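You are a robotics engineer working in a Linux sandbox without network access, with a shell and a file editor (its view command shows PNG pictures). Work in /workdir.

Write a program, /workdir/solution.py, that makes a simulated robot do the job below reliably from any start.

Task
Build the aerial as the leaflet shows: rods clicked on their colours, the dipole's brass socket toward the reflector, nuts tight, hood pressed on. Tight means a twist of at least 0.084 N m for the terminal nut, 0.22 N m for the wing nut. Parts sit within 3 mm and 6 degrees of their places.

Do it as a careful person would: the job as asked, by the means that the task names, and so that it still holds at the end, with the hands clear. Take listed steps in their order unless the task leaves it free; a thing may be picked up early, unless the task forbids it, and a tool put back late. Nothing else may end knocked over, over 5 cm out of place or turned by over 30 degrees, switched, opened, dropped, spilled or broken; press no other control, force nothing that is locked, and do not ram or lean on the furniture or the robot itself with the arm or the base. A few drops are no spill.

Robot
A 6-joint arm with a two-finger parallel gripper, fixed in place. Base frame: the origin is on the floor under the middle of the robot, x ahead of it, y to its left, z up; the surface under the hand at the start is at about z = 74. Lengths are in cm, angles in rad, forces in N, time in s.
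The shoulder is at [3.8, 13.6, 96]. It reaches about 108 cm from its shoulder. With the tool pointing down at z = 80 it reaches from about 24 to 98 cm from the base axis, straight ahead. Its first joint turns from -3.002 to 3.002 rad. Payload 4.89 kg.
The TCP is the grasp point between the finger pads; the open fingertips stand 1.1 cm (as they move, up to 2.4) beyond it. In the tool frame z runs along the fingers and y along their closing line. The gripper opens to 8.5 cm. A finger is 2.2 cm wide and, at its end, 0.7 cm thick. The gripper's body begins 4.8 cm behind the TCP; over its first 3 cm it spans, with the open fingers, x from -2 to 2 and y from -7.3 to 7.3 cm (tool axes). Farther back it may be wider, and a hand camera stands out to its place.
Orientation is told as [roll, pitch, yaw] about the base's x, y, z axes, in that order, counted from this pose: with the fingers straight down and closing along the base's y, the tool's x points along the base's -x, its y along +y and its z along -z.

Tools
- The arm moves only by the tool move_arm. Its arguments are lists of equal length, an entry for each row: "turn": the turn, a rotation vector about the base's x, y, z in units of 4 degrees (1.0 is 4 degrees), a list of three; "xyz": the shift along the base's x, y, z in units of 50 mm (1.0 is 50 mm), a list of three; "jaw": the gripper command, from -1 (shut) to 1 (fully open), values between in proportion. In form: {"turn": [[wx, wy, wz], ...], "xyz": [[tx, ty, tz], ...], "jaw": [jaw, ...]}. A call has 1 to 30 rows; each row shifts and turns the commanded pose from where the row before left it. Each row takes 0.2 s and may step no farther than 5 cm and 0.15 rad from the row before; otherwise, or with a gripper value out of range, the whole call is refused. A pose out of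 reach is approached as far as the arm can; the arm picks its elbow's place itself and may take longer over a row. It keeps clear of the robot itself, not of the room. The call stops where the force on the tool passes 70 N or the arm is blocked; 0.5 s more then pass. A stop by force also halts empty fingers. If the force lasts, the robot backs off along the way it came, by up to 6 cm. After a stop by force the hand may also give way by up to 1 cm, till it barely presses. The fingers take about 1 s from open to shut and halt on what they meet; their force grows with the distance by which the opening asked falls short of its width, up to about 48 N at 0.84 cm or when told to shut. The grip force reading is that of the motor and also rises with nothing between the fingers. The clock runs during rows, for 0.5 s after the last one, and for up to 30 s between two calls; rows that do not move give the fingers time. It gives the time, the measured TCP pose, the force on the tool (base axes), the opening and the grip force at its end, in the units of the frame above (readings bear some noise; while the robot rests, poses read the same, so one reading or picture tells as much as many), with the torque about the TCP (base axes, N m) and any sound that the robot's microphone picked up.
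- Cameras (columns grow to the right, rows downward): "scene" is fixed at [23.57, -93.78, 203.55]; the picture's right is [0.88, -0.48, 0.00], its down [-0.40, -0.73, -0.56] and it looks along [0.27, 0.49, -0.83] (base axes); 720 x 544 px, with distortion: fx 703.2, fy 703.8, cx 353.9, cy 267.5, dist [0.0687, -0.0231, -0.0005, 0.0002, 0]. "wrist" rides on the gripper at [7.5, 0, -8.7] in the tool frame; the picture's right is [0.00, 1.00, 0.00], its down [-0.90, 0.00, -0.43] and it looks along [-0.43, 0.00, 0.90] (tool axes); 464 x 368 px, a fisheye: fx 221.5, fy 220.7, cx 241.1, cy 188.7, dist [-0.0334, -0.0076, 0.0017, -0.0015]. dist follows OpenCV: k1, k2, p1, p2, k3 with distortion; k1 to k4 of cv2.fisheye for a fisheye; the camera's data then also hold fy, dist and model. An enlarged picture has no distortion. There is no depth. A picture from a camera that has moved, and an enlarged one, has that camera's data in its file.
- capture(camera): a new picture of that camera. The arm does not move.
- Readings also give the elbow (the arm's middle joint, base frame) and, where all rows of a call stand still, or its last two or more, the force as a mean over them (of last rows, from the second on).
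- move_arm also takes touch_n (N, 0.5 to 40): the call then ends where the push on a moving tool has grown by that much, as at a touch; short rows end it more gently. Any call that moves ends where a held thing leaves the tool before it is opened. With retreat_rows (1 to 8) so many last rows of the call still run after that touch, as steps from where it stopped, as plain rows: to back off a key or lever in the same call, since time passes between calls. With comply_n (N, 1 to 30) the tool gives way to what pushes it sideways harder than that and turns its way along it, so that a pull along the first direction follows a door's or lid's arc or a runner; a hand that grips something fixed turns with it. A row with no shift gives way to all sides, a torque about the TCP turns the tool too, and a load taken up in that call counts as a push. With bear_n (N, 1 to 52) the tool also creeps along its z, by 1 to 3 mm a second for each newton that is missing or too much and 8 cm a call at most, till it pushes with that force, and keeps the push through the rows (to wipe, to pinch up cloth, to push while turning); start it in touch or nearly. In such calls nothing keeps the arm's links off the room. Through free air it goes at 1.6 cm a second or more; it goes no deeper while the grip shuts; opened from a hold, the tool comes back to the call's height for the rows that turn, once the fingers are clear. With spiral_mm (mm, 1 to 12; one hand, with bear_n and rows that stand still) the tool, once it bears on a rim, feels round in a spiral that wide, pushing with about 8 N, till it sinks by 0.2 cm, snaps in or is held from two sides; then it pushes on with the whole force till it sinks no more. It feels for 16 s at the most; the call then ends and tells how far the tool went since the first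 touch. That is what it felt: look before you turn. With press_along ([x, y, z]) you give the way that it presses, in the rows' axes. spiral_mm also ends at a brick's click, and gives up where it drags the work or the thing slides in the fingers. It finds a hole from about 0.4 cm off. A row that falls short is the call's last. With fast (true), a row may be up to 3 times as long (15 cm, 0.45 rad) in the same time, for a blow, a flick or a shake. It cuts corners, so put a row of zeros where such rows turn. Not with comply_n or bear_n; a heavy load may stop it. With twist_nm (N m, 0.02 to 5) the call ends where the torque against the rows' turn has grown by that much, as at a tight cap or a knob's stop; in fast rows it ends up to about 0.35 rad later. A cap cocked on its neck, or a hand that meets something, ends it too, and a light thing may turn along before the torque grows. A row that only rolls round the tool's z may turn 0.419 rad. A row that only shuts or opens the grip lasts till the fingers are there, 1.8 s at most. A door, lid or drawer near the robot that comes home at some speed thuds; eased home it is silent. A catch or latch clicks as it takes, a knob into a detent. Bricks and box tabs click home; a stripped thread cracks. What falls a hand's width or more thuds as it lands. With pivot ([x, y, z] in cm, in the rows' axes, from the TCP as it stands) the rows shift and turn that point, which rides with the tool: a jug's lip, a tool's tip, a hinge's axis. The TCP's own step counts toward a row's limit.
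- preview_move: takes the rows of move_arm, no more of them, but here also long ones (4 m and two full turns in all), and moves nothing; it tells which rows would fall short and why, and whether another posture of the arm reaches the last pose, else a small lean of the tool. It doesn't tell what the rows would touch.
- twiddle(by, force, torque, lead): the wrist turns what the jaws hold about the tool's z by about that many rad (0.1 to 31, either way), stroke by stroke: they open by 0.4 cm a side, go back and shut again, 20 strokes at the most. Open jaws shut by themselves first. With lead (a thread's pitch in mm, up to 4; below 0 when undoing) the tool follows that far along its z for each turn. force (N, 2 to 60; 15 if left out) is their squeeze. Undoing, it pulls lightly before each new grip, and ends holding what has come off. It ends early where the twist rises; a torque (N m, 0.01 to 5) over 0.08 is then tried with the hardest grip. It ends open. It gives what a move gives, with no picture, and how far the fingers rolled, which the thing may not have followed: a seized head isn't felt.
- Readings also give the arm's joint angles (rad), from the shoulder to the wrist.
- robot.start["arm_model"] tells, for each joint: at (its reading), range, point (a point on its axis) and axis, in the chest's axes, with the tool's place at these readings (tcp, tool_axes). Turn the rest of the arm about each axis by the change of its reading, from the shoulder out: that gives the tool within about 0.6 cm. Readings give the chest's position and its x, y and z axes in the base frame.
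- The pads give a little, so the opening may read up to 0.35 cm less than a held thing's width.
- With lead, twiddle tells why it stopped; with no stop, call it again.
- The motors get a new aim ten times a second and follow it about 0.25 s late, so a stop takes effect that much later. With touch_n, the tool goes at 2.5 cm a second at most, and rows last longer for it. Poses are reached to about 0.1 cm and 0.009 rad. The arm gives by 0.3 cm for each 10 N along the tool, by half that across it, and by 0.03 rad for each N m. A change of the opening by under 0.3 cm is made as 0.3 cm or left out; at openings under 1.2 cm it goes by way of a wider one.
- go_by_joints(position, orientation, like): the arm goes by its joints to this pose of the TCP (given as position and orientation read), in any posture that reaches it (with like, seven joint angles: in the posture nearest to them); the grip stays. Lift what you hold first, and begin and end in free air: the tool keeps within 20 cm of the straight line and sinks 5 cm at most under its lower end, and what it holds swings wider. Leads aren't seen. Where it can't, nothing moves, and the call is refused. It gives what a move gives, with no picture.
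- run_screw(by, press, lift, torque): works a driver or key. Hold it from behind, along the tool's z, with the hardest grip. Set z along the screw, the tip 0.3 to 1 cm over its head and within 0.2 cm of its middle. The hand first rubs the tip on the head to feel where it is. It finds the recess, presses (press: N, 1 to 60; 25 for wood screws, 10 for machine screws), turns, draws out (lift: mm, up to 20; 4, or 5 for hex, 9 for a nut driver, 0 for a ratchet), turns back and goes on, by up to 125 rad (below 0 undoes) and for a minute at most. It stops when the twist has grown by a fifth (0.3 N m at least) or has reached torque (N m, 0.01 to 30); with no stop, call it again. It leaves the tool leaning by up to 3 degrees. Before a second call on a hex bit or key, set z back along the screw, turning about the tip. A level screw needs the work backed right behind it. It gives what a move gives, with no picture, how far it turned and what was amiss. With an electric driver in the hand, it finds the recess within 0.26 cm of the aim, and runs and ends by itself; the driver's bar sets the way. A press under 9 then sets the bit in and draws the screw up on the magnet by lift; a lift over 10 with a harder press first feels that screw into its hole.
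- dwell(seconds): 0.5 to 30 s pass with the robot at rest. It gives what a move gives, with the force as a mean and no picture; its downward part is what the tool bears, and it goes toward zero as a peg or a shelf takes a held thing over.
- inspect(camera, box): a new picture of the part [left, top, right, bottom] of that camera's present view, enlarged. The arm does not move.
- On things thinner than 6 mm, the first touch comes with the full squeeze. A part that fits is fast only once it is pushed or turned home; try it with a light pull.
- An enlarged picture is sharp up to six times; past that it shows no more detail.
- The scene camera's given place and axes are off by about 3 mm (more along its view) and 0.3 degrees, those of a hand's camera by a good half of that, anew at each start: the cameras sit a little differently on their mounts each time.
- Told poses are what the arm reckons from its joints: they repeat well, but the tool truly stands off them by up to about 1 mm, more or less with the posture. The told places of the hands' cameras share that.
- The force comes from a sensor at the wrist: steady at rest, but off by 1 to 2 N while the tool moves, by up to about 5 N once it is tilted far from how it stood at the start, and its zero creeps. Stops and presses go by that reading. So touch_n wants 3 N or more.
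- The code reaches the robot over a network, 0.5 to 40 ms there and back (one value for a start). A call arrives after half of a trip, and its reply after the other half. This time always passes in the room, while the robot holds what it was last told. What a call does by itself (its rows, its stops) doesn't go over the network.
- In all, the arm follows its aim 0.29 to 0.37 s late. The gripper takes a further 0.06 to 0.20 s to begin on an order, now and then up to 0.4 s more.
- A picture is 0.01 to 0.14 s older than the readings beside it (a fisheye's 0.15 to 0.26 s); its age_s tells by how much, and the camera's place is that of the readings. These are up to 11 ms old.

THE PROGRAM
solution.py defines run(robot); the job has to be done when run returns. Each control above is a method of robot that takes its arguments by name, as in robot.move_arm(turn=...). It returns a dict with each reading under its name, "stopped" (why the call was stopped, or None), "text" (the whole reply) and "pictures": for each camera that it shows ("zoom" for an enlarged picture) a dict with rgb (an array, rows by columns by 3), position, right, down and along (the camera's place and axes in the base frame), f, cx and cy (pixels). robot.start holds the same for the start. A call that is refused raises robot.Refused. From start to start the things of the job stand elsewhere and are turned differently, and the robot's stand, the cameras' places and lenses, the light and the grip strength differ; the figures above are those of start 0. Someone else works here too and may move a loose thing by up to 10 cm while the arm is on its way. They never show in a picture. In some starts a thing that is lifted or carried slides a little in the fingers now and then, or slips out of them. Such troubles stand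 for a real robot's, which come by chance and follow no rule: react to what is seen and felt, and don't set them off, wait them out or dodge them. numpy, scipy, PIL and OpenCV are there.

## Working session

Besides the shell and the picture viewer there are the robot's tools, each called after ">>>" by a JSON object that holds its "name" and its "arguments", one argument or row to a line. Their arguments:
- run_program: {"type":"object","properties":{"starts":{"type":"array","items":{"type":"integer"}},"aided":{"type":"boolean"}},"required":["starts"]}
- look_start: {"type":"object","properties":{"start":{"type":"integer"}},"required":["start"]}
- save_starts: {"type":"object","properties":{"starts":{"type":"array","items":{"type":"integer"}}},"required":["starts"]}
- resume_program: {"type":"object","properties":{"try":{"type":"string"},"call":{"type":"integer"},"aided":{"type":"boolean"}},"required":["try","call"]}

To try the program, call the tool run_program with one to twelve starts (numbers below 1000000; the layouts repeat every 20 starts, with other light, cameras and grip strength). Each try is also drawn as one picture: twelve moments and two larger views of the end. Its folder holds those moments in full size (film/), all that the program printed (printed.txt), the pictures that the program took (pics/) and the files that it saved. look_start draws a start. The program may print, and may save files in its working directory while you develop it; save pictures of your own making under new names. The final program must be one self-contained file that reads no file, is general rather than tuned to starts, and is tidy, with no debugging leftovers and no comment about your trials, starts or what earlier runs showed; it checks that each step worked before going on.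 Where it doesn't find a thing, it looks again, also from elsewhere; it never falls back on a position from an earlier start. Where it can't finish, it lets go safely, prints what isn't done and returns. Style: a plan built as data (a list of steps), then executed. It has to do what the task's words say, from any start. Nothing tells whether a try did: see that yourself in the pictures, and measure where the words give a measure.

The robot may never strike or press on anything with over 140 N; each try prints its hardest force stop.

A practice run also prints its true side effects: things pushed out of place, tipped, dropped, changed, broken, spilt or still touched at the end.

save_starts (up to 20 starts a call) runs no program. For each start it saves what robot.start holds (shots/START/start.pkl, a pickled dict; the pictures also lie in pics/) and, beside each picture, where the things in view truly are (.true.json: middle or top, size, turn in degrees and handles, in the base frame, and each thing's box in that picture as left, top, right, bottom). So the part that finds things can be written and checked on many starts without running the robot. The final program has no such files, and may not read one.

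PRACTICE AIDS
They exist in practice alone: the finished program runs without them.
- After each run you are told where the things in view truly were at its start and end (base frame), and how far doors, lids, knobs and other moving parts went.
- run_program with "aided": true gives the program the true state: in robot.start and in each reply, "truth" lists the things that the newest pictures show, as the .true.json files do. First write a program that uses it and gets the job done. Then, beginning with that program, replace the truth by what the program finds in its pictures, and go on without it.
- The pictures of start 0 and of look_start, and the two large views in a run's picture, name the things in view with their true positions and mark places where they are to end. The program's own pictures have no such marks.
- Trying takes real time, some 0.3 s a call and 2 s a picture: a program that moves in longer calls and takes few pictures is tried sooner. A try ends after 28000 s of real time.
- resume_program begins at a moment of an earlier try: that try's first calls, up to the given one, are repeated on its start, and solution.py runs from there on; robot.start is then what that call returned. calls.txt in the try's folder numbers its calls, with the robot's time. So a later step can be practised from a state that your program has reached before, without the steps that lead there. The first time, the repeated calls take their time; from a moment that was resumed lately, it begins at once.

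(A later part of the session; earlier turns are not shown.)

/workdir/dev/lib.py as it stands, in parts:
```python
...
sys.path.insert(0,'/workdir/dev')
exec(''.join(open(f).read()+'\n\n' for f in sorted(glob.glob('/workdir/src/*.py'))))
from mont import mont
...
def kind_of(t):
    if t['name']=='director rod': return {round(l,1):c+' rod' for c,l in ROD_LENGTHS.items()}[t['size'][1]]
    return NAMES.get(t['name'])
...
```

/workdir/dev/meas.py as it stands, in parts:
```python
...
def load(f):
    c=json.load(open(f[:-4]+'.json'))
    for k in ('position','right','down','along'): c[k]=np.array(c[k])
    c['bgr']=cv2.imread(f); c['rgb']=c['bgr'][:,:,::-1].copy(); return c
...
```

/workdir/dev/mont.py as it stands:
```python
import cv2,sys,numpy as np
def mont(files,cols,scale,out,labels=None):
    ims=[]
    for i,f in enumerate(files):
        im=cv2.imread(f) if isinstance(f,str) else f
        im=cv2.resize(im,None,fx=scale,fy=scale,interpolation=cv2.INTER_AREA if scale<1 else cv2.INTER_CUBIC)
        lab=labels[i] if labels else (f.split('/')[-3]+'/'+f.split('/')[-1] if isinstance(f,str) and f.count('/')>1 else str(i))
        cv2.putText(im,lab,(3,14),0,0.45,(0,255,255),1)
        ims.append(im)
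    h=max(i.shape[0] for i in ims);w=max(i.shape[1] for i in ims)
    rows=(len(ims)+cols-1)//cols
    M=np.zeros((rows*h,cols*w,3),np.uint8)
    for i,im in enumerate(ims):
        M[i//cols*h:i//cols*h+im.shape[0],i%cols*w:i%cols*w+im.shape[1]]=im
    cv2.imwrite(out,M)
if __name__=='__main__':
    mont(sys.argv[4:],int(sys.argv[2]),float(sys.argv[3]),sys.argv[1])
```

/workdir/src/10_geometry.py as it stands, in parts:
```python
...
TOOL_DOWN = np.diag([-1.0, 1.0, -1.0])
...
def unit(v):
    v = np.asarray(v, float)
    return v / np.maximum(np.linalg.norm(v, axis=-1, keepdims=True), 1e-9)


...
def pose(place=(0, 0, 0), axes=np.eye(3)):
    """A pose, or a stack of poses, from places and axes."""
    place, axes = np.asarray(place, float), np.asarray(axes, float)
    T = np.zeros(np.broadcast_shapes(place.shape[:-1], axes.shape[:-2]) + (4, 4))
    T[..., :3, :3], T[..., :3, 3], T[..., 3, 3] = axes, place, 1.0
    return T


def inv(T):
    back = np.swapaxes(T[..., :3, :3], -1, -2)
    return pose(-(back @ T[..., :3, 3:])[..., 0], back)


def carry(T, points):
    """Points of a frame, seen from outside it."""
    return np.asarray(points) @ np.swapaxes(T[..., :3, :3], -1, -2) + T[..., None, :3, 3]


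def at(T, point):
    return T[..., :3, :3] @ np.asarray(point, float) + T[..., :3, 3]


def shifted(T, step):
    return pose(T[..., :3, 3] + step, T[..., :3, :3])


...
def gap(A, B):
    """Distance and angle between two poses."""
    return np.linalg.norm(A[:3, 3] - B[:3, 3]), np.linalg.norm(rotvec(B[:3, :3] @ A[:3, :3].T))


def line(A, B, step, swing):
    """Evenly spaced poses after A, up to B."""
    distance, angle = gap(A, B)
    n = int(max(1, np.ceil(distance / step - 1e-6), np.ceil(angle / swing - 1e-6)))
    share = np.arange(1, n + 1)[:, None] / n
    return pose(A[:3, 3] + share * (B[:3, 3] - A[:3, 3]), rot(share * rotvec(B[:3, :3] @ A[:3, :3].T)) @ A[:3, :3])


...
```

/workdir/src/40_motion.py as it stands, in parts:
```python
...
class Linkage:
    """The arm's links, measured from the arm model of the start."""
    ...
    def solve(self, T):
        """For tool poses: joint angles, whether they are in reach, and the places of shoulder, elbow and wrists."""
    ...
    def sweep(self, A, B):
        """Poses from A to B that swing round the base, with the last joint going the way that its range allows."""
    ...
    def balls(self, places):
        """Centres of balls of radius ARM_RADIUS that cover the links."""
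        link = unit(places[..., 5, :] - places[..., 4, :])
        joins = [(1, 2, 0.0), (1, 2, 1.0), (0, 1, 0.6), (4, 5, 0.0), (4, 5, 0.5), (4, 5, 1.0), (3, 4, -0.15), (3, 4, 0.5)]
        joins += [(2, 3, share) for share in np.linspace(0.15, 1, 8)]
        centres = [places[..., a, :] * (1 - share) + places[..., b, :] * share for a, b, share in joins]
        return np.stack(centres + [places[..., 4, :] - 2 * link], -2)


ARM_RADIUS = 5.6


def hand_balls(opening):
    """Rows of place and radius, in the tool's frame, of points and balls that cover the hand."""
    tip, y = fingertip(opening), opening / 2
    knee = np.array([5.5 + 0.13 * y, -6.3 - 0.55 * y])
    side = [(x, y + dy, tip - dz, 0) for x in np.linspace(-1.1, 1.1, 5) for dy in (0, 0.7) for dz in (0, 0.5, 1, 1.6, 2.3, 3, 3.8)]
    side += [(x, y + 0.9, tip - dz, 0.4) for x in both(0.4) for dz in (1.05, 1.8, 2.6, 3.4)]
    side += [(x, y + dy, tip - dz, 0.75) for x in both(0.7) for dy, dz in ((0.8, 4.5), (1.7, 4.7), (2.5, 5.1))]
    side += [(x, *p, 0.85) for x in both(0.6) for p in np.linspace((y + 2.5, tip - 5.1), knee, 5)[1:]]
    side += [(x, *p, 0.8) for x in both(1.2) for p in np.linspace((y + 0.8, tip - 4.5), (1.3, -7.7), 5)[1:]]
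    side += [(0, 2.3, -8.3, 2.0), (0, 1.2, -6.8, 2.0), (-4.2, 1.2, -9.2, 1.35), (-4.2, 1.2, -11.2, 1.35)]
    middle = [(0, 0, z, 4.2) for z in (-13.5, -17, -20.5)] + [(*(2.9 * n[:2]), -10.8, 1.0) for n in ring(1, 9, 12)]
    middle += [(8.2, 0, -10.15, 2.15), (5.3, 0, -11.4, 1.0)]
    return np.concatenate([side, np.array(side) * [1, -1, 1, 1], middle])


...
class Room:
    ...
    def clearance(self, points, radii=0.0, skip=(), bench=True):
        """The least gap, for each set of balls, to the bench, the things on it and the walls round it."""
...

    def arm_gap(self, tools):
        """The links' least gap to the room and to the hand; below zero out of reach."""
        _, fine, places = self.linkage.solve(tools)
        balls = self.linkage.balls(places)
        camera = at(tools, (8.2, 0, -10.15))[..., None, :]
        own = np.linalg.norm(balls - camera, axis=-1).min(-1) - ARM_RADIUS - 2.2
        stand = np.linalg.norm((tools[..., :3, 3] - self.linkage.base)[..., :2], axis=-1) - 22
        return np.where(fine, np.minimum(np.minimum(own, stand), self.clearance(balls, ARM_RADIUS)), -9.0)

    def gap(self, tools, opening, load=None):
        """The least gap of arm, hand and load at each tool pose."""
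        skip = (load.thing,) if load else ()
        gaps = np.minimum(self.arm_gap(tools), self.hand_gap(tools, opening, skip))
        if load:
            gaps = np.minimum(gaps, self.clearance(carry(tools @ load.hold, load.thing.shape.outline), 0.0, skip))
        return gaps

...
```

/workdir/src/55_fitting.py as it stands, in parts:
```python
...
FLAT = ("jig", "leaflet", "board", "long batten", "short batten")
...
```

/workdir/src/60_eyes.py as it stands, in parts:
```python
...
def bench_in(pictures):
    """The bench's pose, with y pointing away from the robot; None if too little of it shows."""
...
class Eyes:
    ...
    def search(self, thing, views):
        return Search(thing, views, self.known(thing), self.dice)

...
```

View /workdir/start0/pics/000_scene.png

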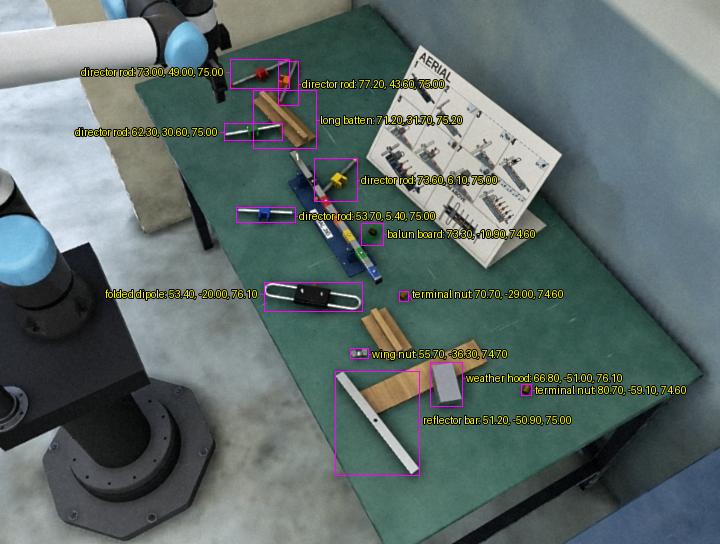

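```bash
cd /workdir; cat > dev/t21.py <<'E'
exec(open('/workdir/dev/lib.py').read())
np.set_printoptions(precision=1,suppress=True,linewidth=200)
st=pickle.load(open('shots/0/start.pkl','rb')); p=st['pictures']['scene']
def ray(px,z):
    K=np.array([[p['f'],0,p['cx']],[0,p.get('fy',p['f']),p['cy']],[0,0,1]]); u=cv2.undistortPoints(np.array([[px]],float),K,np.array(p['dist']))[0,0]
    d=np.array(p['right'])*u[0]+np.array(p['down'])*u[1]+np.array(p['along']); return np.array(p['position'])+d*(z-p['position'][2])/d[2]
for px in [(88,244),(150,375),(2,437),(48,308)]: print(px,ray(px,79.75))
out,LD=pickle.load(open('runs/036_start0/prev.pkl','rb')); L=Linkage.__new__(Linkage); L.__dict__.update(LD)
k=0
for T,n,t in out:
    if 'body' in t:
        q,f,pl=L.solve(T); k+=1
        print(n,t.split('\n')[0][:170] if k>3 else t,'|',T[:3,3],'q',q,f,'inner',pl[4],'w1',pl[3],'c',pl[5])
E
timeout 100 python3 dev/t21.py | cut -c1-420 | head -70
```

```text
(88, 244) [16.6 12.  79.8]
(150, 375) [ 17.7 -23.8  79.8]
(2, 437) [ -9.4 -22.5  79.8]
(48, 308) [ 4.9  0.3 79.7]
13 would fall short: row 12, 13 (row 12: the arm would meet the robot's body; short by 2.6 cm and 0.0 rad; no clear posture reaches the last pose from here; it does with the tool turned by [-0.14, -0.035, -0.227] rad about the base axes) | [25.8 31.1 76.9] q [ 1.   1.2  2.6  4.7  2.2 -0.3] False inner [ 2.7 20.  82.1] w1 [13.4 13.2 82.1] c [ 6.1 25.4 89.7]
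19 would fall short: row 17, 18, 19 (row 17: the arm would meet the robot's body; short by 1.1 cm and 0.0 rad; no clear posture reaches the last pose from here; it does with the tool turned by [-0.175, 0.105, -0.157] rad about the base axes) | [ 19.7 -46.   78.3] q [-1.4  1.1  2.4  4.7  2.  -0.7] False inner [ 24.1 -20.2  78. ] w1 [ 11.7 -22.9  78. ] c [ 25.  -24.1  87.1]
13 would fall short: row 13 (row 13: the arm would meet the robot's body; short by 0.5 cm and 0.0 rad; no clear posture reaches the last pose from here; it does with the tool turned by [-0.157, -0.209, 0.0] rad about the base axes) | [45.7 -0.4 78.4] q [-0.1  1.   2.7  4.6  2.  -1.2] True inner [23.5 12.  84.4] w1 [22.4 -0.7 84.4] c [29.8 11.5 92.2]
11 would fall short: row 11 (row 11: the arm would meet the robot's body; short by 2.4 cm and 0.0 rad; no clear posture reaches the last pose from here; it does with the too | [32.9  5.9 86.2] q [-0.9 -0.8  2.8  1.9  1.1 -0. ] False inner [ 19.5   4.5 108.7] w1 [  9.6  -3.4 108.7] c [ 25.7  -3.2 107.5]
19 would fall short: row 19 (row 19: the arm would meet the robot's body; short by 0.5 cm and 0.0 rad; no clear posture reaches the last pose from here; it does with the too | [29.9  8.3 82.4] q [-1.1 -0.2  2.8  1.8  1.1  2. ] False inner [ 23.4  -3.6 104.8] w1 [ 12.3  -9.9 104.8] c [ 27. -10.  98.]
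24 would fall short: row 24 (row 24: the arm would meet the robot's body; short by 1.1 cm and 0.0 rad; no clear posture reaches the last pose from here; it does with the too | [ 26.3 -16.8  85.3] q [-2.  -0.6  2.8  1.7  1.1  2.3] False inner [ 15.2 -12.6 108.6] w1 [  3.5  -7.6 108.6] c [ 11.7 -20.8 104.2]
19 would fall short: row 18, 19 (row 18: the arm would meet the robot's body; short by 1.5 cm and 0.0 rad; no clear posture reaches the last pose from here; it does with the | [ 30.4 -44.9  81.8] q [-1.7  1.   2.5  4.5  0.9  1.2] True inner [ 16.9 -22.5  83.3] w1 [  4.3 -21.1  83.3] c [ 16.3 -27.9  91.7]
15 would fall short: row 15 (row 15: the arm would meet the robot's body; short by 1.1 cm and 0.0 rad; no clear posture reaches the last pose from here; it does with the too | [ 33.6 -25.3  86.4] q [-1.   0.1  2.8  3.5  1.7  1. ] False inner [ 24.4  -5.  100.2] w1 [ 13.4 -11.4 100.2] c [ 28.5 -12.  106. ]
15 would fall short: row 15 (row 15: the arm would meet the robot's body; short by 1.4 cm and 0.0 rad; no clear posture reaches the last pose from here; it does with the too | [ 30.1 -23.7  85.9] q [-1.5 -0.3  2.8  2.7  1.2  0.6] False inner [ 19.9  -9.3 105.2] w1 [  7.2 -10.  105.2] c [ 20.5 -19.  107.6]
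15 would fall short: row 15 (row 15: the arm would meet the robot's body; short by 1.8 cm and 0.0 rad; no clear posture reaches the last pose from here; it does with the too | [ 38.7 -34.6  80.7] q [-1.5  0.9  2.6  4.4  0.8 -2.1] True inner [ 20.4 -16.6  85.9] w1 [  7.8 -17.4  85.9] c [ 20.9 -23.7  92.9]
18 would fall short: row 17, 18 (row 17: the arm would meet the robot's body; short by 0.5 cm and 0.0 rad; no clear posture reaches the last pose from here; it does with the | [ 18.4 -42.9  76. ] q [-1.3  0.9  2.5  4.1  2.2 -0.1] True inner [ 26.  -19.   83.6] w1 [ 13.9 -22.8  83.6] c [ 28.3 -26.1  90.3]
15 would fall short: row 15 (row 15: the arm would meet the robot's body; short by 1.8 cm and 0.0 rad; no clear posture reaches the last pose from here; it does with the too | [27.  12.5 84.5] q [-0.3 -0.7  2.8  2.1  1.4 -2.5] False inner [ 15.9  10.9 108.2] w1 [ 12.2  -1.2 108.2] c [ 25.5   8.  108.2]
16 would fall short: row 16 (row 16: the arm would meet the robot's body; short by 0.7 cm and 0.0 rad; no clear posture reaches the last pose from here; it does with the too | [36.5 16.5 86.3] q [0.4 0.1 2.8 3.5 2.  2.7] False inner [14.  17.7 99.7] w1 [18.8  6.  99.7] c [ 21.8  20.9 105. ]
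10 would fall short: row 10 (row 10: the arm would meet the robot's body; short by 1.7 cm and 0.0 rad; no clear posture reaches the last pose from here; it does with the too | [31.2 -1.6 84.2] q [-0.5 -0.4  2.8  2.6  1.7  0.2] False inner [ 20.1   7.8 106. ] w1 [ 14.3  -3.5 106. ] c [ 28.8   3.3 107.8]
15 would fall short: row 9, 10, 11, 12, 13, 14, 15 (row 9: the arm would meet the robot's body; short by 3.7 cm and 0.122 rad; no clear posture reaches the last pose from he | [ 25.  -25.8  77.3] q [-0.7  0.8  2.6  3.5  2.6  1.1] True inner [29.8 -2.4 87.9] w1 [ 21.7 -12.1  87.9] c [37.4 -8.7 89.1]
18 would fall short: row 18 (row 18: the arm would meet the robot's body; short by 1.0 cm and 0.0 rad; no clear posture reaches the last pose from here; it does with the too | [ 32.4 -43.7  86. ] q [-1.4  0.9  2.6  4.6  1.3 -1.1] True inner [ 22.1 -19.6  86.2] w1 [  9.5 -21.3  86.2] c [ 22.6 -23.6  95.4]
12 would fall short: row 12 (row 12: the arm would meet the robot's body; short by 1.0 cm and 0.0 rad; no clear posture reaches the last pose from here; it does with the too | [34.7 35.5 80.4] q [0.2 1.  2.7 4.5 0.9 1. ] False inner [18.1 16.1 86.1] w1 [20.6  3.6 86.1] c [25.  17.5 93.2]
17 would fall short: row 17 (row 17: the arm would meet the robot's body; short by 1.3 cm and 0.0 rad; no clear posture reaches the last pose from here; it does with the too | [27.6 16.8 76.8] q [ 0.1  0.   2.8  2.9  1.5 -2.5] False inner [ 17.3  14.5 100.7] w1 [ 18.4   1.9 100.7] c [ 27.2  15.4 100.9]
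18 would fall short: row 18 (row 18: the arm would meet the robot's body; short by 2.8 cm and 0.0 rad; no clear posture reaches the last pose from here; it does with the too | [ 20.  -43.1  85.6] q [-1.4  0.9  2.6  4.7  2.  -0.5] False inner [ 23.6 -17.2  84.9] w1 [ 11.2 -20.   84.9] c [ 24.4 -20.9  94.2]
11 would fall short: row 5, 6, 7, 8, 9, 10, 11 (row 5: the arm would meet the robot's body; short by 3.2 cm and 0.192 rad; no clear posture reaches the last pose from here;  | [39.7 30.3 76.6] q [0.9 0.8 2.2 2.8 2.7 0.9] True inner [17.3 36.8 88.3] w1 [27.3 29.1 88.3] c [23.3 44.7 86.9]
17 would fall short: row 17 (row 17: the arm would meet the robot's body; short by 0.5 cm and 0.0 rad; no clear posture reaches the last pose from here; it does with the too | [ 43.1 -28.4  78.7] q [-0.9  0.9  2.6  4.4  1.7  1.6] True inner [29.4 -7.1 85.4] w1 [ 19.7 -15.2  85.4] c [ 33.3 -11.8  93.3]
9 would fall short: row 9 (row 9: the arm would meet the robot's body; short by 0.8 cm and 0.0 rad; no clear posture reaches the last pose from here; it does with the tool  | [41.1 14.6 81.8] q [0.  0.3 2.8 3.6 1.6 0.4] False inner [20.1 13.7 97.4] w1 [20.3  1.  97.4] c [ 28.6  13.9 102.6]
14 would fall short: row 8, 9, 10, 11, 12, 13, 14 (row 8: the arm would meet the robot's body; short by 4.7 cm and 0.244 rad; no clear posture reaches the last pose from her | [ 28.2 -14.1  86.1] q [-0.2  0.7  2.8  3.8  2.7  1.3] False inner [21.1 10.4 92.2] w1 [18.3 -2.  92.2] c [30.4  8.3 95.1]
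11 would fall short: row 11 (row 11: the arm would meet the robot's body; short by 1.8 cm and 0.0 rad; no clear posture reaches the last pose from here; it does with the too | [29.6 -5.6 82.9] q [-0.3 -0.1  2.8  2.9  2.1 -0.6] False inner [ 20.7   9.7 102.2] w1 [ 17.2  -2.5 102.2] c [ 30.3   7.  103.6]
12 would fall short: row 10, 11, 12 (row 10: the arm would meet the robot's body; short by 2.7 cm and 0.0 rad; no clear posture reaches the last pose from here) | [26.  13.5 87.2] q [-1.3 -1.   2.8  1.   1.2 -2.4] False inner [ 19.7   0.9 109.2] w1 [  7.5  -2.6 109.2] c [ 21.4  -5.4 101.6]
22 would fall short: row 15, 16, 17, 18, 19, 20, 21, 22 (row 15: the arm would meet the robot's body; short by 0.9 cm and 0.052 rad; no clear posture reaches the last pose f | [ 16.8 -28.8  76.3] q [-2.4  0.3  2.8  2.4  0.9  1.4] False inner [  4.3 -20.3  97.7] w1 [ -4.6 -11.2  97.7] c [ -1.6 -25.9  91.8]
14 would fall short: row 14 (row 14: the arm would meet the robot's body; short by 2.6 cm and 0.0 rad; no clear posture reaches the last pose from here; it does with the too | [ 29.3 -24.7  82.5] q [-1.   0.3  2.8  3.6  1.8  0.1] False inner [24.1 -4.2 97.9] w1 [ 13.2 -10.7  97.9] c [ 28.5 -11.6 102.9]
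16 would fall short: row 16 (row 16: the arm would meet the robot's body; short by 2.7 cm and 0.0 rad; no clear posture reaches the last pose from here; it does with the too | [38.4 -4.3 85.4] q [-0.3  0.1  2.8  3.5  1.9  1.9] False inner [21.3  9.5 99.8] w1 [17.8 -2.7 99.8] c [ 29.6   7.1 104.9]
14 would fall short: row 12, 13, 14 (row 12: the arm would meet the robot's body; short by 3.1 cm and 0.0 rad; no clear posture reaches the last pose from here; it does with | [29.5 -8.8 79.9] q [-0.   1.3  2.8  4.6  2.7 -1.4] False inner [16.  13.3 84.2] w1 [15.8  0.6 84.2] c [24.7 13.1 89. ]
9 would fall short: row 8, 9 (row 8: the arm would meet the robot's body; short by 2.6 cm and 0.0 rad; no clear posture reaches the last pose from here; it does with the to | [27.5 13.7 87.4] q [-0.7 -1.2  2.8  1.5  1.1 -1.3] False inner [ 15.2   9.8 110.1] w1 [  6.6   0.4 110.1] c [ 22.4   3.1 108.5]
19 would fall short: row 19 (row 19: the arm would meet the robot's body; short by 1.6 cm and 0.0 rad; no clear posture reaches the last pose from here; it does with the too | [ 42.6 -40.8  78.3] q [-1.1  0.9  2.4  4.3  1.4  2. ] True inner [ 29.3 -19.   84. ] w1 [ 17.7 -24.2  84. ] c [ 31.7 -24.3  92.1]
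17 would fall short: row 10, 11, 12, 13, 14, 15, 16, 17 (row 10: the arm would meet the robot's body; short by 0.5 cm and 0.017 rad; no clear posture reaches the last pose f | [ 12.8 -24.4  81.3] q [-2.5 -0.3  2.8  2.   1.1 -2.7] False inner [  5.7 -17.  105.3] w1 [ -1.9  -6.8 105.3] c [ -1.5 -22.2 100.7]
16 would fall short: row 14, 15, 16 (row 14: the arm would meet the robot's body; short by 0.6 cm and 0.0 rad; no clear posture reaches the last pose from here; it does with | [ 41.8 -36.7  80.4] q [-1.2  1.   2.5  4.6  1.4 -2.6] False inner [ 27.1 -15.1  81.5] w1 [ 15.4 -20.1  81.5] c [ 28.8 -19.   90.5]
14 would fall short: row 14 (row 14: the arm would meet the robot's body; short by 0.8 cm and 0.0 rad; no clear posture reaches the last pose from here; it does with the too | [ 23.7 -19.8  80.2] q [-1.4 -0.2  2.8  2.6  1.5 -1.8] False inner [ 21.2  -9.3 104.1] w1 [  8.7 -11.5 104.1] c [ 22.9 -19.2 104.4]
11 would fall short: row 11 (row 11: the arm would meet the robot's body; short by 2.1 cm and 0.0 rad; no clear posture reaches the last pose from here; it does with the too | [36.5  6.1 87.1] q [-0.6 -0.6  2.8  2.5  1.2  0.3] False inner [ 19.5   6.9 107. ] w1 [ 12.3  -3.5 107. ] c [ 27.6   1.4 109.1]
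17 would fall short: row 17 (row 17: the arm would meet the robot's body; short by 1.6 cm and 0.0 rad; no clear posture reaches the last pose from here; it does with the too | [ 30.4 -29.5  80.7] q [-1.3  0.4  2.8  3.8  1.5  1.4] False inner [22.6 -9.5 95.7] w1 [ 10.3 -13.   95.7] c [ 24.9 -17.7 101.1]
21 would fall short: row 20, 21 (row 20: the arm would meet the robot's body; short by 2.7 cm and 0.0 rad; no clear posture reaches the last pose from here; it does with the | [ 23.8 -22.4  80. ] q [-0.6  1.2  2.7  4.6  2.6  2.8] False inner [23.7  3.7 82.9] w1 [16.3 -6.6 82.9] c [30.  -0.9 89.3]
12 would fall short: row 12 (row 12: the arm would meet the robot's body; short by 2.9 cm and 0.0 rad; no clear posture reaches the last pose from here; it does with the too | [ 32.1 -12.9  77.6] q [-0.3  1.   2.8  4.1  2.5 -0.3] False inner [22.4  9.5 87.2] w1 [19.2 -2.8 87.2] c [31.3  7.1 91.2]
18 would fall short: row 12, 13, 14, 15, 16, 17, 18 (row 12: the arm would meet the robot's body; short by 6.8 cm and 0.209 rad; no clear posture reaches the last pose from  | [ 21.1 -44.2  81.5] q [-1.1  0.6  2.   2.   2.6 -2.5] True inner [ 39.2 -33.1  96.8] w1 [ 28.1 -39.1  96.8] c [ 43.1 -40.1  90.9]
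10 would fall short: row 10 (row 10: the arm would meet the robot's body; short by 1.2 cm and 0.0 rad; no clear posture reaches the last pose from here; it does with the too | [33.8 26.  85.3] q [-0.2 -0.1  2.8  2.8  0.8 -0.4] False inner [ 20.1  11.4 102.1] w1 [ 18.1  -1.2 102.1] c [ 29.9   9.8 102.8]
13 would fall short: row 13 (row 13: the arm would meet the robot's body; short by 1.0 cm and 0.0 rad; no clear posture reaches the last pose from here; it does with the too | [17.2 26.6 81.9] q [1.  0.  2.8 3.1 1.9 2.5] False inner [  1.4  18.  101. ] w1 [ 12.2  11.3 101. ] c [  6.6  26.2 103.6]
15 would fall short: row 14, 15 (row 14: the arm would meet the robot's body; short by 0.4 cm and 0.0 rad; no clear posture reaches the last pose from here; it does with the | [42.2 -5.  81.1] q [-0.3  1.   2.8  4.7  1.9  1.7] False inner [21.5  9.7 87.6] w1 [18.3 -2.5 87.6] c [27.6  8.1 95.3]
19 would fall short: row 19 (row 19: the arm would meet the robot's body; short by 1.4 cm and 0.0 rad; no clear posture reaches the last pose from here; it does with the too | [33.  -7.2 76.7] q [-0.6  0.2  2.8  3.2  1.8  2.6] False inner [24.4  4.  98.8] w1 [17.5 -6.7 98.8] c [ 32.7  -1.5 100.2]
16 would fall short: row 16 (row 16: the arm would meet the robot's body; short by 0.6 cm and 0.0 rad; no clear posture reaches the last pose from here; it does with the too | [32.3 22.3 77.2] q [ 0.1  0.2  2.8  3.2  1.3 -2.2] False inner [18.7 15.  98.4] w1 [20.1  2.4 98.4] c [ 28.4  16.1 100.3]
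17 would fall short: row 14, 15, 16, 17 (row 14: the arm would meet the robot's body; short by 0.8 cm and 0.0 rad; no clear posture reaches the last pose from here; it does  | [ 21.  -40.5  76.7] q [-1.3  1.2  2.5  4.7  1.9 -1.4] False inner [ 23.2 -14.6  79.9] w1 [ 10.8 -17.5  79.9] c [ 24.3 -19.6  88.5]
11 would fall short: row 11 (row 11: the arm would meet the robot's body; short by 1.8 cm and 0.0 rad; no clear posture reaches the last pose from here; it does with the too | [31.2 -2.3 78.2] q [-0.8 -0.2  2.8  2.6  1.4 -2. ] False inner [ 23.6   0.8 103.1] w1 [ 14.3  -7.8 103.1] c [ 30.3  -6.5 102.1]
17 would fall short: row 15, 16, 17 (row 15: the arm would meet the robot's body; short by 1.2 cm and 0.0 rad; no clear posture reaches the last pose from here; it does with | [ 28.4 -38.9  76.4] q [-1.6  1.2  2.7  4.7  1.1  0.3] False inner [ 18.5 -15.4  82.3] w1 [  5.8 -14.6  82.3] c [ 18.1 -21.7  90. ]
19 would fall short: row 19 (row 19: the arm would meet the robot's body; short by 1.2 cm and 0.0 rad; no clear posture reaches the last pose from here; it does with the too | [ 25.  -34.   85.6] q [-1.3  0.7  2.8  4.4  1.8  1.6] False inner [22.9 -8.6 91.8] w1 [ 10.9 -12.6  91.8] c [ 24.9 -14.4  99.8]
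16 would fall short: row 10, 11, 12, 13, 14, 15, 16 (row 10: the arm would meet the robot's body; short by 1.1 cm and 0.035 rad; no clear posture reaches the last pose from  | [ 29.  -35.1  82.1] q [-0.8  0.5  2.1  2.1  2.6 -2. ] True inner [ 42.9 -20.3  98.6] w1 [ 33.6 -28.9  98.6] c [ 48.6 -26.5  93.3]
13 would fall short: row 9, 10, 11, 12, 13 (row 9: the arm would meet the robot's body; short by 1.2 cm and 0.0 rad; no clear posture reaches the last pose from here; it doe | [ 9.4 28.1 87.3] q [ 0.9 -0.4  2.6  2.2  1.5  1. ] True inner [  4.   19.2 111.4] w1 [ 14.   11.4 111.4] c [ 10.2  27.1 111.5]
20 would fall short: row 18, 19, 20 (row 18: the arm would meet the robot's body; short by 1.5 cm and 0.0 rad; no clear posture reaches the last pose from here; it does with | [31.7  2.7 76.4] q [ 0.4  1.2  2.8  4.4  2.6 -2.8] False inner [10.7 16.4 84. ] w1 [15.5  4.6 84. ] c [19.2 19.8 88. ]
24 would fall short: row 22, 23, 24 (row 22: the arm would meet the robot's body; short by 2.8 cm and 0.0 rad; no clear posture reaches the last pose from here; it does with | [ 25.2 -25.4  78.8] q [-2.   0.2  2.7  2.3  0.9  2.1] False inner [ 10.2 -21.5  99.9] w1 [ -1.1 -15.8  99.9] c [  6.6 -28.6  94. ]
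19 would fall short: row 16, 17, 18, 19 (row 16: the arm would meet the robot's body; short by 0.7 cm and 0.0 rad; no clear posture reaches the last pose from here; it does  | [25.6 17.5 85.6] q [-0.9 -1.4  2.8  1.   1.   2. ] False inner [ 14.9  10.6 108.4] w1 [  4.6   3.1 108.4] c [ 20.2   3.2 104.3]
```

```bash
cd /workdir; cat > dev/t22.py <<'E'
exec(open('/workdir/dev/lib.py').read())
for n in range(20):
    F=glob.glob('shots/%d/**/*scene*.true.json'%n,recursive=True)
    if not F: print(n,'-'); continue
    d=json.load(open(F[0])); d=d if isinstance(d,list) else d.get('things',d)
    print(n,' '.join('%s %d@%.1f'%(kind_of(t).split()[0][:4],t['tilt'],t['centre'][2]-74) for t in sorted((t for t in d if 'size' in t and kind_of(t) and kind_of(t) not in FLAT),key=kind_of)))
E
timeout 100 python3 dev/t22.py; grep -n "brought\|spiral\|touch_n': 4\|in_hand" runs/035_start0/log.txt | cut -c1-260 | tail -52
```

```text
0 balu 0@0.6 blue 90@1.0 dipo 0@2.1 gree 90@1.0 hood 10@2.1 nut 90@0.6 nut 90@0.6 oran 90@1.0 red 90@1.0 refl 0@1.0 wing 90@0.7 yell 90@1.0
1 balu 0@0.6 blue 90@1.0 dipo 0@2.1 gree 90@1.0 hood 12@1.9 nut 90@0.6 nut 90@0.6 oran 90@1.0 red 90@1.0 refl 0@1.0 wing 90@0.7 yell 90@1.0
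2 balu 0@0.6 blue 90@1.0 dipo 0@2.1 gree 90@1.0 hood 0@1.4 nut 90@0.6 nut 90@0.6 oran 90@1.0 red 90@1.0 refl 0@1.0 wing 90@0.7 yell 90@1.0
3 balu 0@0.6 blue 90@1.0 dipo 0@2.1 gree 90@1.0 hood 0@2.2 nut 90@0.6 nut 90@0.6 oran 90@1.0 red 90@1.0 refl 0@1.0 wing 90@0.7 yell 90@1.6
4 balu 0@0.6 blue 90@1.0 dipo 0@2.1 gree 90@1.0 hood 5@1.8 nut 90@0.6 nut 90@0.6 oran 90@1.0 red 90@1.0 refl 0@1.0 wing 90@0.7 yell 90@1.0
5 balu 0@0.6 blue 90@1.0 dipo 5@2.3 gree 90@1.0 hood 0@1.4 nut 90@0.6 nut 90@0.6 oran 90@1.0 red 90@1.0 refl 0@1.6 wing 90@0.7 yell 90@1.0
6 balu 0@0.6 blue 0@2.7 dipo 0@2.1 gree 90@1.0 hood 0@1.4 nut 90@1.4 nut 90@0.6 oran 90@1.0 red 90@1.0 refl 10@1.9 wing 90@0.7 yell 90@1.0
7 balu 24@1.2 blue 90@1.0 dipo 0@2.1 gree 90@1.0 hood 0@1.4 nut 90@0.6 nut 90@0.6 oran 90@1.0 red 90@1.0 refl 0@1.6 wing 90@0.7 yell 90@1.0
8 balu 11@1.1 blue 90@1.0 dipo 0@2.1 gree 90@1.0 hood 0@1.4 nut 90@0.6 nut 90@0.6 oran 90@1.0 red 90@1.0 refl 0@1.0 wing 90@0.7 yell 90@1.0
9 balu 0@0.6 blue 90@1.0 dipo 46@2.4 gree 90@1.0 hood 0@1.4 nut 90@0.6 nut 90@0.6 oran 90@1.0 red 90@1.0 refl 0@1.0 wing 90@0.7 yell 90@1.0
10 balu 0@0.6 blue 90@1.0 dipo 19@2.8 gree 90@1.0 hood 0@1.4 nut 90@0.6 nut 90@0.6 oran 90@1.0 red 90@1.0 refl 0@1.0 wing 90@0.7 yell 90@1.0
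11 -
12 -
13 -
14 balu 0@0.6 blue 90@1.0 dipo 49@2.3 gree 90@1.0 hood 13@1.9 nut 90@0.6 nut 90@1.2 oran 90@1.0 red 0@2.7 refl 8@1.5 wing 90@0.7 yell 90@1.0
15 balu 11@1.2 blue 90@1.0 dipo 0@2.1 gree 90@1.0 hood 0@1.4 nut 90@0.6 nut 90@0.6 oran 90@1.1 red 180@1.5 refl 0@1.0 wing 90@0.7 yell 0@2.7
16 -
17 balu 0@0.6 blue 90@1.0 dipo 0@3.3 gree 90@1.0 hood 0@1.4 nut 90@0.6 nut 90@0.6 oran 90@1.0 red 90@1.0 refl 0@1.0 wing 90@0.7 yell 90@1.0
18 -
19 balu 0@0.6 blue 90@1.0 dipo 0@2.1 gree 90@1.0 hood 11@1.9 nut 90@0.6 nut 90@0.6 oran 90@1.0 red 90@1.0 refl 0@2.2 wing 90@1.5 yell 90@1.0
38: 203   in_hand wing nut near [-0.19 -0.02 -0.00][-0.0 0.0 0.0] 0.51 far [-0.17 -0.02 -0.03][-0.0 -0.3 0.0] 0.53 ERR [0.11 -0.07 -0.14] tilt 28/28
43: 224   in_hand wing nut near [0.03 -0.08 0.00][0.0 -0.0 -0.0] 0.42 far [-0.05 -0.08 0.13][0.0 0.1 -0.0] 0.54 ERR [0.07 -0.03 -0.19] tilt 0/0
44: 226     move_arm {'touch_n': 4} 8 p [66.29 12.82 84.55] F [0.4 -0.4 0.8] M [0.04 -0.09 0.01] op 3.71 stopped in row 8: touch 
45: 227   brought wing nut [0.05 -0.04 0.49]
66: 323   in_hand dipole near [0.04 -0.08 0.00][0.0 -0.0 0.0] 0.54 far [0.05 -0.08 -0.00][0.0 -0.1 0.0] 0.56 ERR [-0.07 -0.04 -0.03] tilt 0/1
67: 325     move_arm {'touch_n': 4} 9 p [68.98 5.01 82.31] F [0.5 -0.3 0.9] M [0.05 0.07 0.03] op 4.21 stopped in row 9: touch 
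68: 326   brought dipole [0.06 -0.02 0.13]
75: 355   in_hand balun near [-0.03 -0.08 -0.00][-0.0 0.0 -0.0] 0.48 far [-0.05 -0.08 0.06][-0.0 -0.0 -0.0] 0.39 ERR [-0.02 -0.01 0.04] tilt 0/0
76: 357     move_arm {'touch_n': 4} 8 p [66.35 5.02 84.99] F [0.0 -0.7 1.1] M [0.10 -0.01 0.02] op 1.8 stopped in row 8: touch 
77: 358   brought balun [0.04 -0.03 0.10]
82: 378   in_hand first nut near [-0.01 -0.00 -0.00][-0.0 0.0 -0.0] 0.04 far [-0.58 -0.04 -0.38][-0.0 -3.7 -0.0] 0.53 ERR [0.60 -0.52 -1.35] tilt 94/99
87: 400   in_hand first nut near [0.06 -0.04 0.00][-0.0 0.0 0.0] 0.68 far [0.02 -0.04 0.07][-0.0 0.6 -0.0] 0.88 ERR [-0.02 0.04 -0.02] tilt 1/1
92: 422   in_hand first nut near [0.02 -0.08 0.00][0.0 -0.0 0.0] 0.63 far [0.05 -0.07 -0.04][0.0 -0.4 0.0] 0.65 ERR [-0.04 -0.00 0.09] tilt 0/0
93: 424     move_arm {'touch_n': 4} 7 p [64.23 5.02 85.99] F [0.2 0.6 1.5] M [-0.02 0.00 0.01] op 1.3 stopped in row 6: touch 
94: 425   brought first nut [-0.02 -0.02 0.60]
111: 500   in_hand second nut near [-0.20 -0.02 -0.00][0.0 0.0 0.0] 0.53 far [-0.05 -0.02 -0.19][-0.0 2.5 -0.0] 0.69 ERR [0.08 -0.05 0.19] tilt 2/0
116: 522   in_hand second nut near [-0.01 -0.11 -0.00][0.0 -0.0 0.0] 0.69 far [0.00 -0.11 -0.02][0.0 -0.3 -0.0] 0.71 ERR [0.01 -0.06 0.02] tilt 0/0
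117: 524     move_arm {'touch_n': 4} 7 p [68.38 5.04 86.00] F [0.1 -0.6 0.8] M [0.09 0.00 0.01] op 1.3 stopped in row 6: touch 
118: 525   brought second nut [-0.02 -0.03 0.60]
135: 596   in_hand hood near [0.03 -0.04 0.00][0.0 -0.0 -0.0] 0.61 far [0.05 -0.05 -0.02][0.0 -1.2 -0.0] 0.71 ERR [-0.02 -0.04 -0.04] tilt 0/1
136: 598     move_arm {'touch_n': 4} 14 p [66.39 4.98 85.42] F [0.6 -0.3 0.6] M [0.04 0.08 0.01] op 4.21 stopped in row 14: touch 
137: 600     move_arm {'bear_n': 8, 'spiral_mm': 4} 10 p [66.29 4.97 85.07] F [1.4 -0.1 1.0] M [0.00 -0.02 -0.07] op 4.21 stopped in row 10: it sank and bears again, or is held from two sides the tool went since the first touch: [-0.1, 0.0, -0.25]
138: 601   brought hood [0.01 -0.01 0.12]
145: 630   in_hand red rod near [-0.03 -0.09 0.00][-0.0 -0.0 0.0] 0.39 far [-0.20 -0.08 0.23][-0.0 -1.8 0.0] 0.50 ERR [0.03 -0.06 -0.14] tilt 88/90
150: 651   in_hand red rod near [0.01 -0.11 0.00][0.0 0.0 -0.0] 0.68 far [-0.01 -0.11 0.04][0.0 0.8 -0.0] 0.69 ERR [-0.17 -0.02 -0.03] tilt 0/1
155: 673   in_hand red rod near [-0.02 -0.07 -0.00][0.0 0.0 0.0] 0.23 far [0.58 -0.14 -0.01][-0.0 9.7 0.0] 0.41 ERR [-0.70 -0.08 0.71] tilt 10/1
156: 675     move_arm {'touch_n': 4} 11 p [66.43 -1.43 84.81] F [-0.9 -0.3 0.4] M [0.06 -0.11 0.02] op 2.02 stopped in row 3: touch 
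157: 677     move_arm {'bear_n': 8, 'spiral_mm': 4} 10 p [66.09 -1.75 83.82] F [-0.4 0.0 2.1] M [0.01 -0.05 0.01] op 2.02 stopped in row 10: it sank and bears again, or is held from two sides the tool went since the first touch: [-0.33, -0.34, -0.71]
163: 700   in_hand red rod near [0.10 -0.07 0.00][0.0 0.0 0.0] 0.39 far [0.28 -0.16 -0.09][-0.0 4.5 0.0] 0.42 ERR [-0.08 0.03 0.04] tilt 0/0
164: 702     move_arm {'touch_n': 4} 9 p [66.38 -1.44 83.16] F [0.3 -0.6 0.7] M [0.07 0.04 0.02] op 2.02 stopped in row 9: touch 
165: 703   brought red rod [-0.02 0.03 0.20]
172: 732   in_hand orange rod near [0.05 -0.12 0.00][0.0 -0.0 -0.0] 0.63 far [0.01 -0.11 0.05][0.0 -1.0 -0.0] 0.62 ERR [-0.15 -0.03 0.05] tilt 0/1
177: 754   in_hand orange rod near [0.05 -0.03 0.00][0.0 -0.0 -0.0] 0.44 far [0.13 -0.00 -0.07][0.0 5.4 0.0] 0.46 ERR [-0.18 0.00 0.16] tilt 0/0
178: 756     move_arm {'touch_n': 4} 9 p [66.24 -6.99 83.89] F [-0.3 -0.3 -0.5] M [0.05 0.06 0.01] op 2.02 stopped in row 5: touch 
179: 758     move_arm {'bear_n': 8, 'spiral_mm': 4} 10 p [66.15 -6.95 83.04] F [0.0 -0.5 1.3] M [0.07 -0.01 0.03] op 2.02 stopped in row 10: it sank and bears again, or is held from two sides the tool went since the first touch: [-0.1, 0.05, 0.01]
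180: 759   brought orange rod [-0.15 0.04 0.27]
187: 790   in_hand yellow rod near [-0.06 -0.08 -0.00][0.0 0.1 -0.0] 0.46 far [0.02 -0.07 -0.12][0.0 1.6 -0.0] 0.52 ERR [0.01 -0.08 -0.01] tilt 0/1
192: 812   in_hand yellow rod near [0.03 -0.04 0.00][0.0 -0.0 -0.0] 0.39 far [0.21 -0.13 -0.18][-0.0 6.5 0.0] 0.44 ERR [-0.10 -0.01 0.12] tilt 0/1
193: 814     move_arm {'touch_n': 4} 9 p [66.37 -12.52 84.10] F [0.0 -0.1 0.4] M [0.00 0.00 0.03] op 2.02 stopped in row 5: touch 
194: 816     move_arm {'bear_n': 8, 'spiral_mm': 4} 10 p [66.27 -12.49 83.16] F [0.4 0.1 2.3] M [-0.01 0.05 0.03] op 2.02 stopped in row 10: it sank and bears again, or is held from two sides the tool went since the first touch: [-0.06, 0.03, -0.86]
195: 817   brought yellow rod [-0.10 -0.00 0.27]
202: 846   in_hand green rod near [-0.03 -0.11 -0.00][0.0 0.1 0.0] 0.62 far [-0.09 -0.11 0.07][0.0 0.5 -0.0] 0.70 ERR [-0.06 -0.11 0.05] tilt 0/0
207: 868   in_hand green rod near [0.03 -0.01 -0.00][0.0 0.0 0.0] 0.35 far [0.19 -0.01 -0.16][0.0 5.4 0.0] 0.50 ERR [-0.27 0.01 0.23] tilt 6/0
208: 870     move_arm {'touch_n': 4} 9 p [66.35 -18.05 84.19] F [0.4 -0.8 0.3] M [0.09 0.06 0.03] op 2.02 stopped in row 3: touch 
209: 872     move_arm {'bear_n': 8, 'spiral_mm': 4} 10 p [66.06 -17.71 83.39] F [0.0 -0.7 1.4] M [0.11 -0.04 0.02] op 2.02 stopped in row 10: it sank and bears again, or is held from two sides the tool went since the first touch: [-0.31, 0.34, -0.8]
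215: 895   in_hand green rod near [0.07 -0.02 0.00][0.0 0.0 0.0] 0.38 far [0.20 -0.03 -0.04][0.0 3.9 0.0] 0.45 ERR [-0.05 0.07 0.09] tilt 0/0
216: 897     move_arm {'touch_n': 4} 9 p [66.38 -18.02 83.32] F [0.7 -0.1 1.1] M [0.08 0.05 0.01] op 2.02 stopped in row 9: touch 
217: 898   brought green rod [0.01 0.00 0.49]
224: 928   in_hand blue rod near [0.07 -0.03 0.00][0.0 -0.0 -0.0] 0.44 far [-0.03 -0.05 0.14][0.0 3.2 0.0] 0.48 ERR [-0.17 0.01 0.21] tilt 0/0
225: 930     move_arm {'touch_n': 4} 9 p [66.30 -23.51 84.01] F [-2.6 0.5 2.0] M [0.06 0.15 -0.01] op 2.02 stopped in row 5: touch 
226: 932     move_arm {'bear_n': 8, 'spiral_mm': 4} 10 p [66.22 -23.43 83.13] F [0.5 -0.8 2.1] M [0.10 0.06 0.00] op 2.02 stopped in row 10: it sank and bears again, or is held from two sides the tool went since the first touch: [-0.11, 0.1, -0.91]
227: 933   brought blue rod [-0.13 0.06 0.35]
```

```bash
cd /workdir; cat > dev/t21.py <<'E'
exec(open('/workdir/dev/lib.py').read())
import re
np.set_printoptions(precision=1,suppress=True,linewidth=200)
st=pickle.load(open('shots/0/start.pkl','rb'))
A=pose(st['position'],Rotation.from_euler('xyz',st['orientation']).as_matrix()@TOOL_DOWN)
out,LD=pickle.load(open('runs/036_start0/prev.pkl','rb')); L=Linkage(st)
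good,bad=[],[]
for T,n,t in out:
    U=shifted(T,12*Z+12*unit((T[:3,3]-L.base)*[1,1,0])); P=L.sweep(A,U); P=np.concatenate([P[::-2][::-1],line(U,T,3,1)])
    if len(P)!=n: continue
    m=re.search(r'\(row (\d+): ([^;]*)',t)
    if not m: good+=list(P); continue
    k=int(m.group(1))-1; good+=list(P[:k])
    if 'body' in m.group(2): bad.append(P[k])
good,bad=np.array(good),np.array(bad); print(len(good),len(bad))
def feats(T):
    q,f,pl=L.solve(T); B=L.balls(pl)
    plate=np.linalg.norm(np.maximum(np.abs(B[:,3:])-[18,18,80],0),axis=-1).min(-1)-ARM_RADIUS
    col=np.linalg.norm(np.maximum(np.abs(B[:,3:8]-[6,0,80])-[0,0,17],0),axis=-1).min(-1)-ARM_RADIUS-7
    cam=np.linalg.norm(B-at(T,(8.2,0,-10.15))[:,None],axis=-1).min(-1)-ARM_RADIUS-2.2
    H=carry(T,[(0,0,0),(0,5,-6),(0,-5,-6),(0,0,-13)])
    hand=np.linalg.norm(B[:,None,[0,1,2,8,9,10,11,12,13,14,15]]-H[:,:,None],axis=-1).min((-1,-2))-ARM_RADIUS-3
    return q,f,np.c_[plate,col,cam,hand]
q,f,F=feats(bad)
for i in np.flatnonzero(f): print(q[i],F[i])
q,f,F=feats(good); print('good fine',f.mean(),np.percentile(F[f],[0,.2,1,3],axis=0),(q[f,4]>2.45).mean())
E
timeout 100 python3 dev/t21.py
```

```text
7063 53
[ 1.   1.   2.6  4.5  2.2 -0.3] [-2.   4.6  2.9  4.2]
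[-1.3  1.   2.4  4.5  2.  -0.7] [ 2.1 15.1  3.6  6.2]
[-0.1  1.   2.7  4.6  2.  -1.2] [-0.5  3.9  2.5  5.4]
[-1.6  0.9  2.5  4.4  0.9  1.2] [ 0.8 10.9  8.4 14.3]
[-1.5  0.9  2.6  4.4  0.8 -2.1] [-0.5  4.9  8.5 14.8]
[-1.3  0.8  2.4  4.   2.2 -0.1] [ 2.2 13.6  3.5  6.1]
[-0.8  0.4  2.4  3.   2.6  1. ] [15.8 18.3  6.4  1.3]
[-1.4  0.9  2.6  4.6  1.3 -1.1] [ 0.4  9.   8.  11.5]
[0.9 0.6 1.9 2.4 2.7 0.9] [26.8 34.8  5.   0.8]
[-0.9  0.9  2.6  4.4  1.7  1.6] [-0.2  7.9  8.5  9.2]
[-0.3  0.2  2.5  3.3  2.7  1. ] [18.3 11.3  6.4  0.7]
[-1.9  0.   2.4  2.1  0.8  1.7] [24.  16.6  8.5 15.6]
[-1.1  0.9  2.4  4.3  1.4  2. ] [ 1.8 14.3  8.5 11.6]
[-1.9 -0.2  2.4  1.9  1.  -2.1] [31.3 18.2  8.5 14.5]
[-1.1  0.8  2.4  4.4  1.4 -2.6] [ 2.3 14.1  8.5 11.3]
[-1.1  0.6  1.6  1.6  2.7 -2.5] [37.7 44.7  8.5  1.5]
[-1.3  0.8  2.5  4.4  1.9 -1.4] [ 1.5 11.8  4.9  7.4]
[-1.5  0.9  2.6  4.4  1.2  0.4] [-0.7  6.8  6.8 12.9]
[-0.9  0.5  1.7  1.7  2.6 -2.1] [36.5 40.2  6.2  1.7]
[ 1.  -0.3  2.3  2.   1.5  1.1] [33.7 19.3  8.1 11.4]
[-1.9  0.1  2.6  2.1  0.8  2.3] [17.1  8.8  8.5 15.5]
good fine 0.9698428429845675 [[-2.8  3.3 -3.4  0.9]
 [ 1.1  5.8 -2.5  2.3]
 [ 5.1  6.9  0.5  3.2]
 [10.5  9.5  3.2  4.8]] 0.01854014598540146
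```

```bash
cd /workdir; cat > dev/ed.py <<'E'
import glob
def sub(old,new,count=1):
    hits=[f for f in sorted(glob.glob('/workdir/src/*.py')) if old in open(f).read()]
    assert len(hits)==1,(hits,old)
    s=open(hits[0]).read(); assert s.count(old)==count,(s.count(old),old)
    open(hits[0],'w').write(s.replace(old,new))
def between(start,end,new):
    hits=[f for f in sorted(glob.glob('/workdir/src/*.py')) if start in open(f).read()]
    assert len(hits)==1,(hits,start)
    s=open(hits[0]).read(); i=s.index(start); j=len(s) if end is None else s.index(end,i+1)
    open(hits[0],'w').write(s[:i]+new+s[j:])
E
cp -r src tmp/src_ctx4
cat > tmp/e.py <<'E'
exec(open('/workdir/dev/ed.py').read())
between('    def arm_gap(self','    def gap(self','''    def arm_gap(self, tools):
        """The links' least gap to the room and to the robot itself; below zero out of reach."""
        _, fine, places = self.linkage.solve(tools)
        balls = self.linkage.balls(places)
        gaps = np.minimum(self.linkage.own_gap(tools, balls), self.clearance(balls, ARM_RADIUS))
        return np.where(fine, gaps, -9.0)

''')
sub('''        return np.stack(centres + [places[..., 4, :] - 2 * link], -2)


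ARM_RADIUS = 5.6
''','''        return np.stack(centres + [places[..., 4, :] - 2 * link], -2)

    def own_gap(self, tools, balls):
        """The least gap of the hand to the links, and of both to the plate that the arm stands on."""
        hand = carry(tools, [CAMERA, (0, 0, 0), (0, 5, -6), (0, -5, -6), (0, 0, -13)])
        apart = np.linalg.norm(balls[..., None, :, :] - hand[..., None, :], axis=-1) - ARM_RADIUS
        apart[..., 1:, 3:8] = apart[..., 1:, -1] = np.inf
        beyond = np.abs(np.concatenate([balls[..., 3:, :], hand], -2)) - [18, 18, self.base[2] - 16]
        plate = np.linalg.norm(np.maximum(beyond, 0), axis=-1).min(-1) - ARM_RADIUS - 1.5
        column = np.linalg.norm((hand - self.base)[..., :2], axis=-1).min(-1) - 20
        return np.minimum.reduce([apart[..., 0, :].min(-1) - 2.2, apart[..., 1:, :].min((-1, -2)) - 4, plate, column])


ARM_RADIUS = 5.6
CAMERA = (8.2, 0, -10.15)
''')
sub("middle += [(8.2, 0, -10.15, 2.15),","middle += [(*CAMERA, 2.15),")
E
python3 tmp/e.py; cat >> dev/t21.py <<'E'
for nm,S in (('bad',bad),('good',good)):
    q,f,pl=L.solve(S); g=L.own_gap(S,L.balls(pl))[f]; print(nm,np.sort(g).round(1) if nm=='bad' else [(g<x).mean() for x in (0,1,2)])
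for n in range(20):
    s=pickle.load(open('shots/%d/start.pkl'%n,'rb')); B=bench_in([s['pictures']['scene']]); print(n,Linkage(s).base,np.array(s['chest position']),np.array(s['chest axes'])[0].round(3),B[:3,3],'near edge',(inv(B)[1,3]+35.5).round(1))
E
timeout 100 python3 dev/t21.py | tail -23
```

```text
 [10.5  9.5  3.2  4.8]] 0.01854014598540146
bad [-3.5 -2.2 -2.  -2.  -1.7 -1.1 -0.7 -0.3 -0.2  0.   0.3  0.3  0.5  0.6  0.7  0.7  0.8  5.9  8.1  8.5  8.5]
good [np.float64(0.0127007299270073), np.float64(0.01956204379562044), np.float64(0.034306569343065696)]
0 [ 6.  0. 96.] [-0.  0. 96.] [ 1. -0.  0.] [78. -6. 74.] near edge -42.5
1 [ 6.  0. 96.] [ 0. -0. 96.] [1. 0. 0.] [50.2 36.1 74. ] near edge -25.5
2 [ 6.  0. 96.] [ 0. -0. 96.] [ 1. -0.  0.] [71. -5. 74.] near edge -35.5
3 [ 6. -0. 96.] [ 0. -0. 96.] [1. 0. 0.] [92. 19. 74.] near edge -56.5
4 [ 6.  0. 96.] [ 0.  0. 96.] [1. 0. 0.] [ 66. -11.  74.] near edge -30.5
5 [ 6. -0. 96.] [-0. -0. 96.] [1. 0. 0.] [82. 21. 74.] near edge -46.5
6 [ 6. -0. 96.] [-0. -0. 96.] [1. 0. 0.] [ 73. -12.  74.] near edge -37.5
7 [ 6.  0. 96.] [ 0.  0. 96.] [1. 0. 0.] [66.4 36.3 74. ] near edge -37.5
8 [ 6.  0. 96.] [-0.  0. 96.] [1. 0. 0.] [ 66. -19.  74.] near edge -30.5
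9 [ 6. -0. 96.] [-0. -0. 96.] [1. 0. 0.] [ 76. -12.  74.] near edge -40.5
10 [ 6.  0. 96.] [-0.  0. 96.] [1. 0. 0.] [ 68. -10.  74.] near edge -32.5
11 [ 6. -0. 96.] [-0. -0. 96.] [1. 0. 0.] [67. -9. 74.] near edge -31.5
12 [ 6. -0. 96.] [ 0. -0. 96.] [1. 0. 0.] [68. -9. 74.] near edge -32.5
13 [ 6. -0. 96.] [-0. -0. 96.] [ 1. -0.  0.] [ 67. -15.  74.] near edge -31.5
14 [ 6. -0. 96.] [ 0. -0. 96.] [1. 0. 0.] [64.3 43.1 74. ] near edge -40.5
15 [ 6.  0. 96.] [ 0. -0. 96.] [1. 0. 0.] [ 62. -10.  74.] near edge -26.5
16 [ 6.  0. 96.] [ 0. -0. 96.] [1. 0. 0.] [ 57.3 -58.7  74. ] near edge -46.5
17 [ 6.  0. 96.] [-0.  0. 96.] [ 1. -0.  0.] [62. -5. 74.] near edge -26.5
18 [ 6.  0. 96.] [-0.  0. 96.] [1. 0. 0.] [ 68. -14.  74.] near edge -32.5
19 [ 6.  0. 96.] [-0.  0. 96.] [1. 0. 0.] [ 67. -17.  74.] near edge -31.5
```

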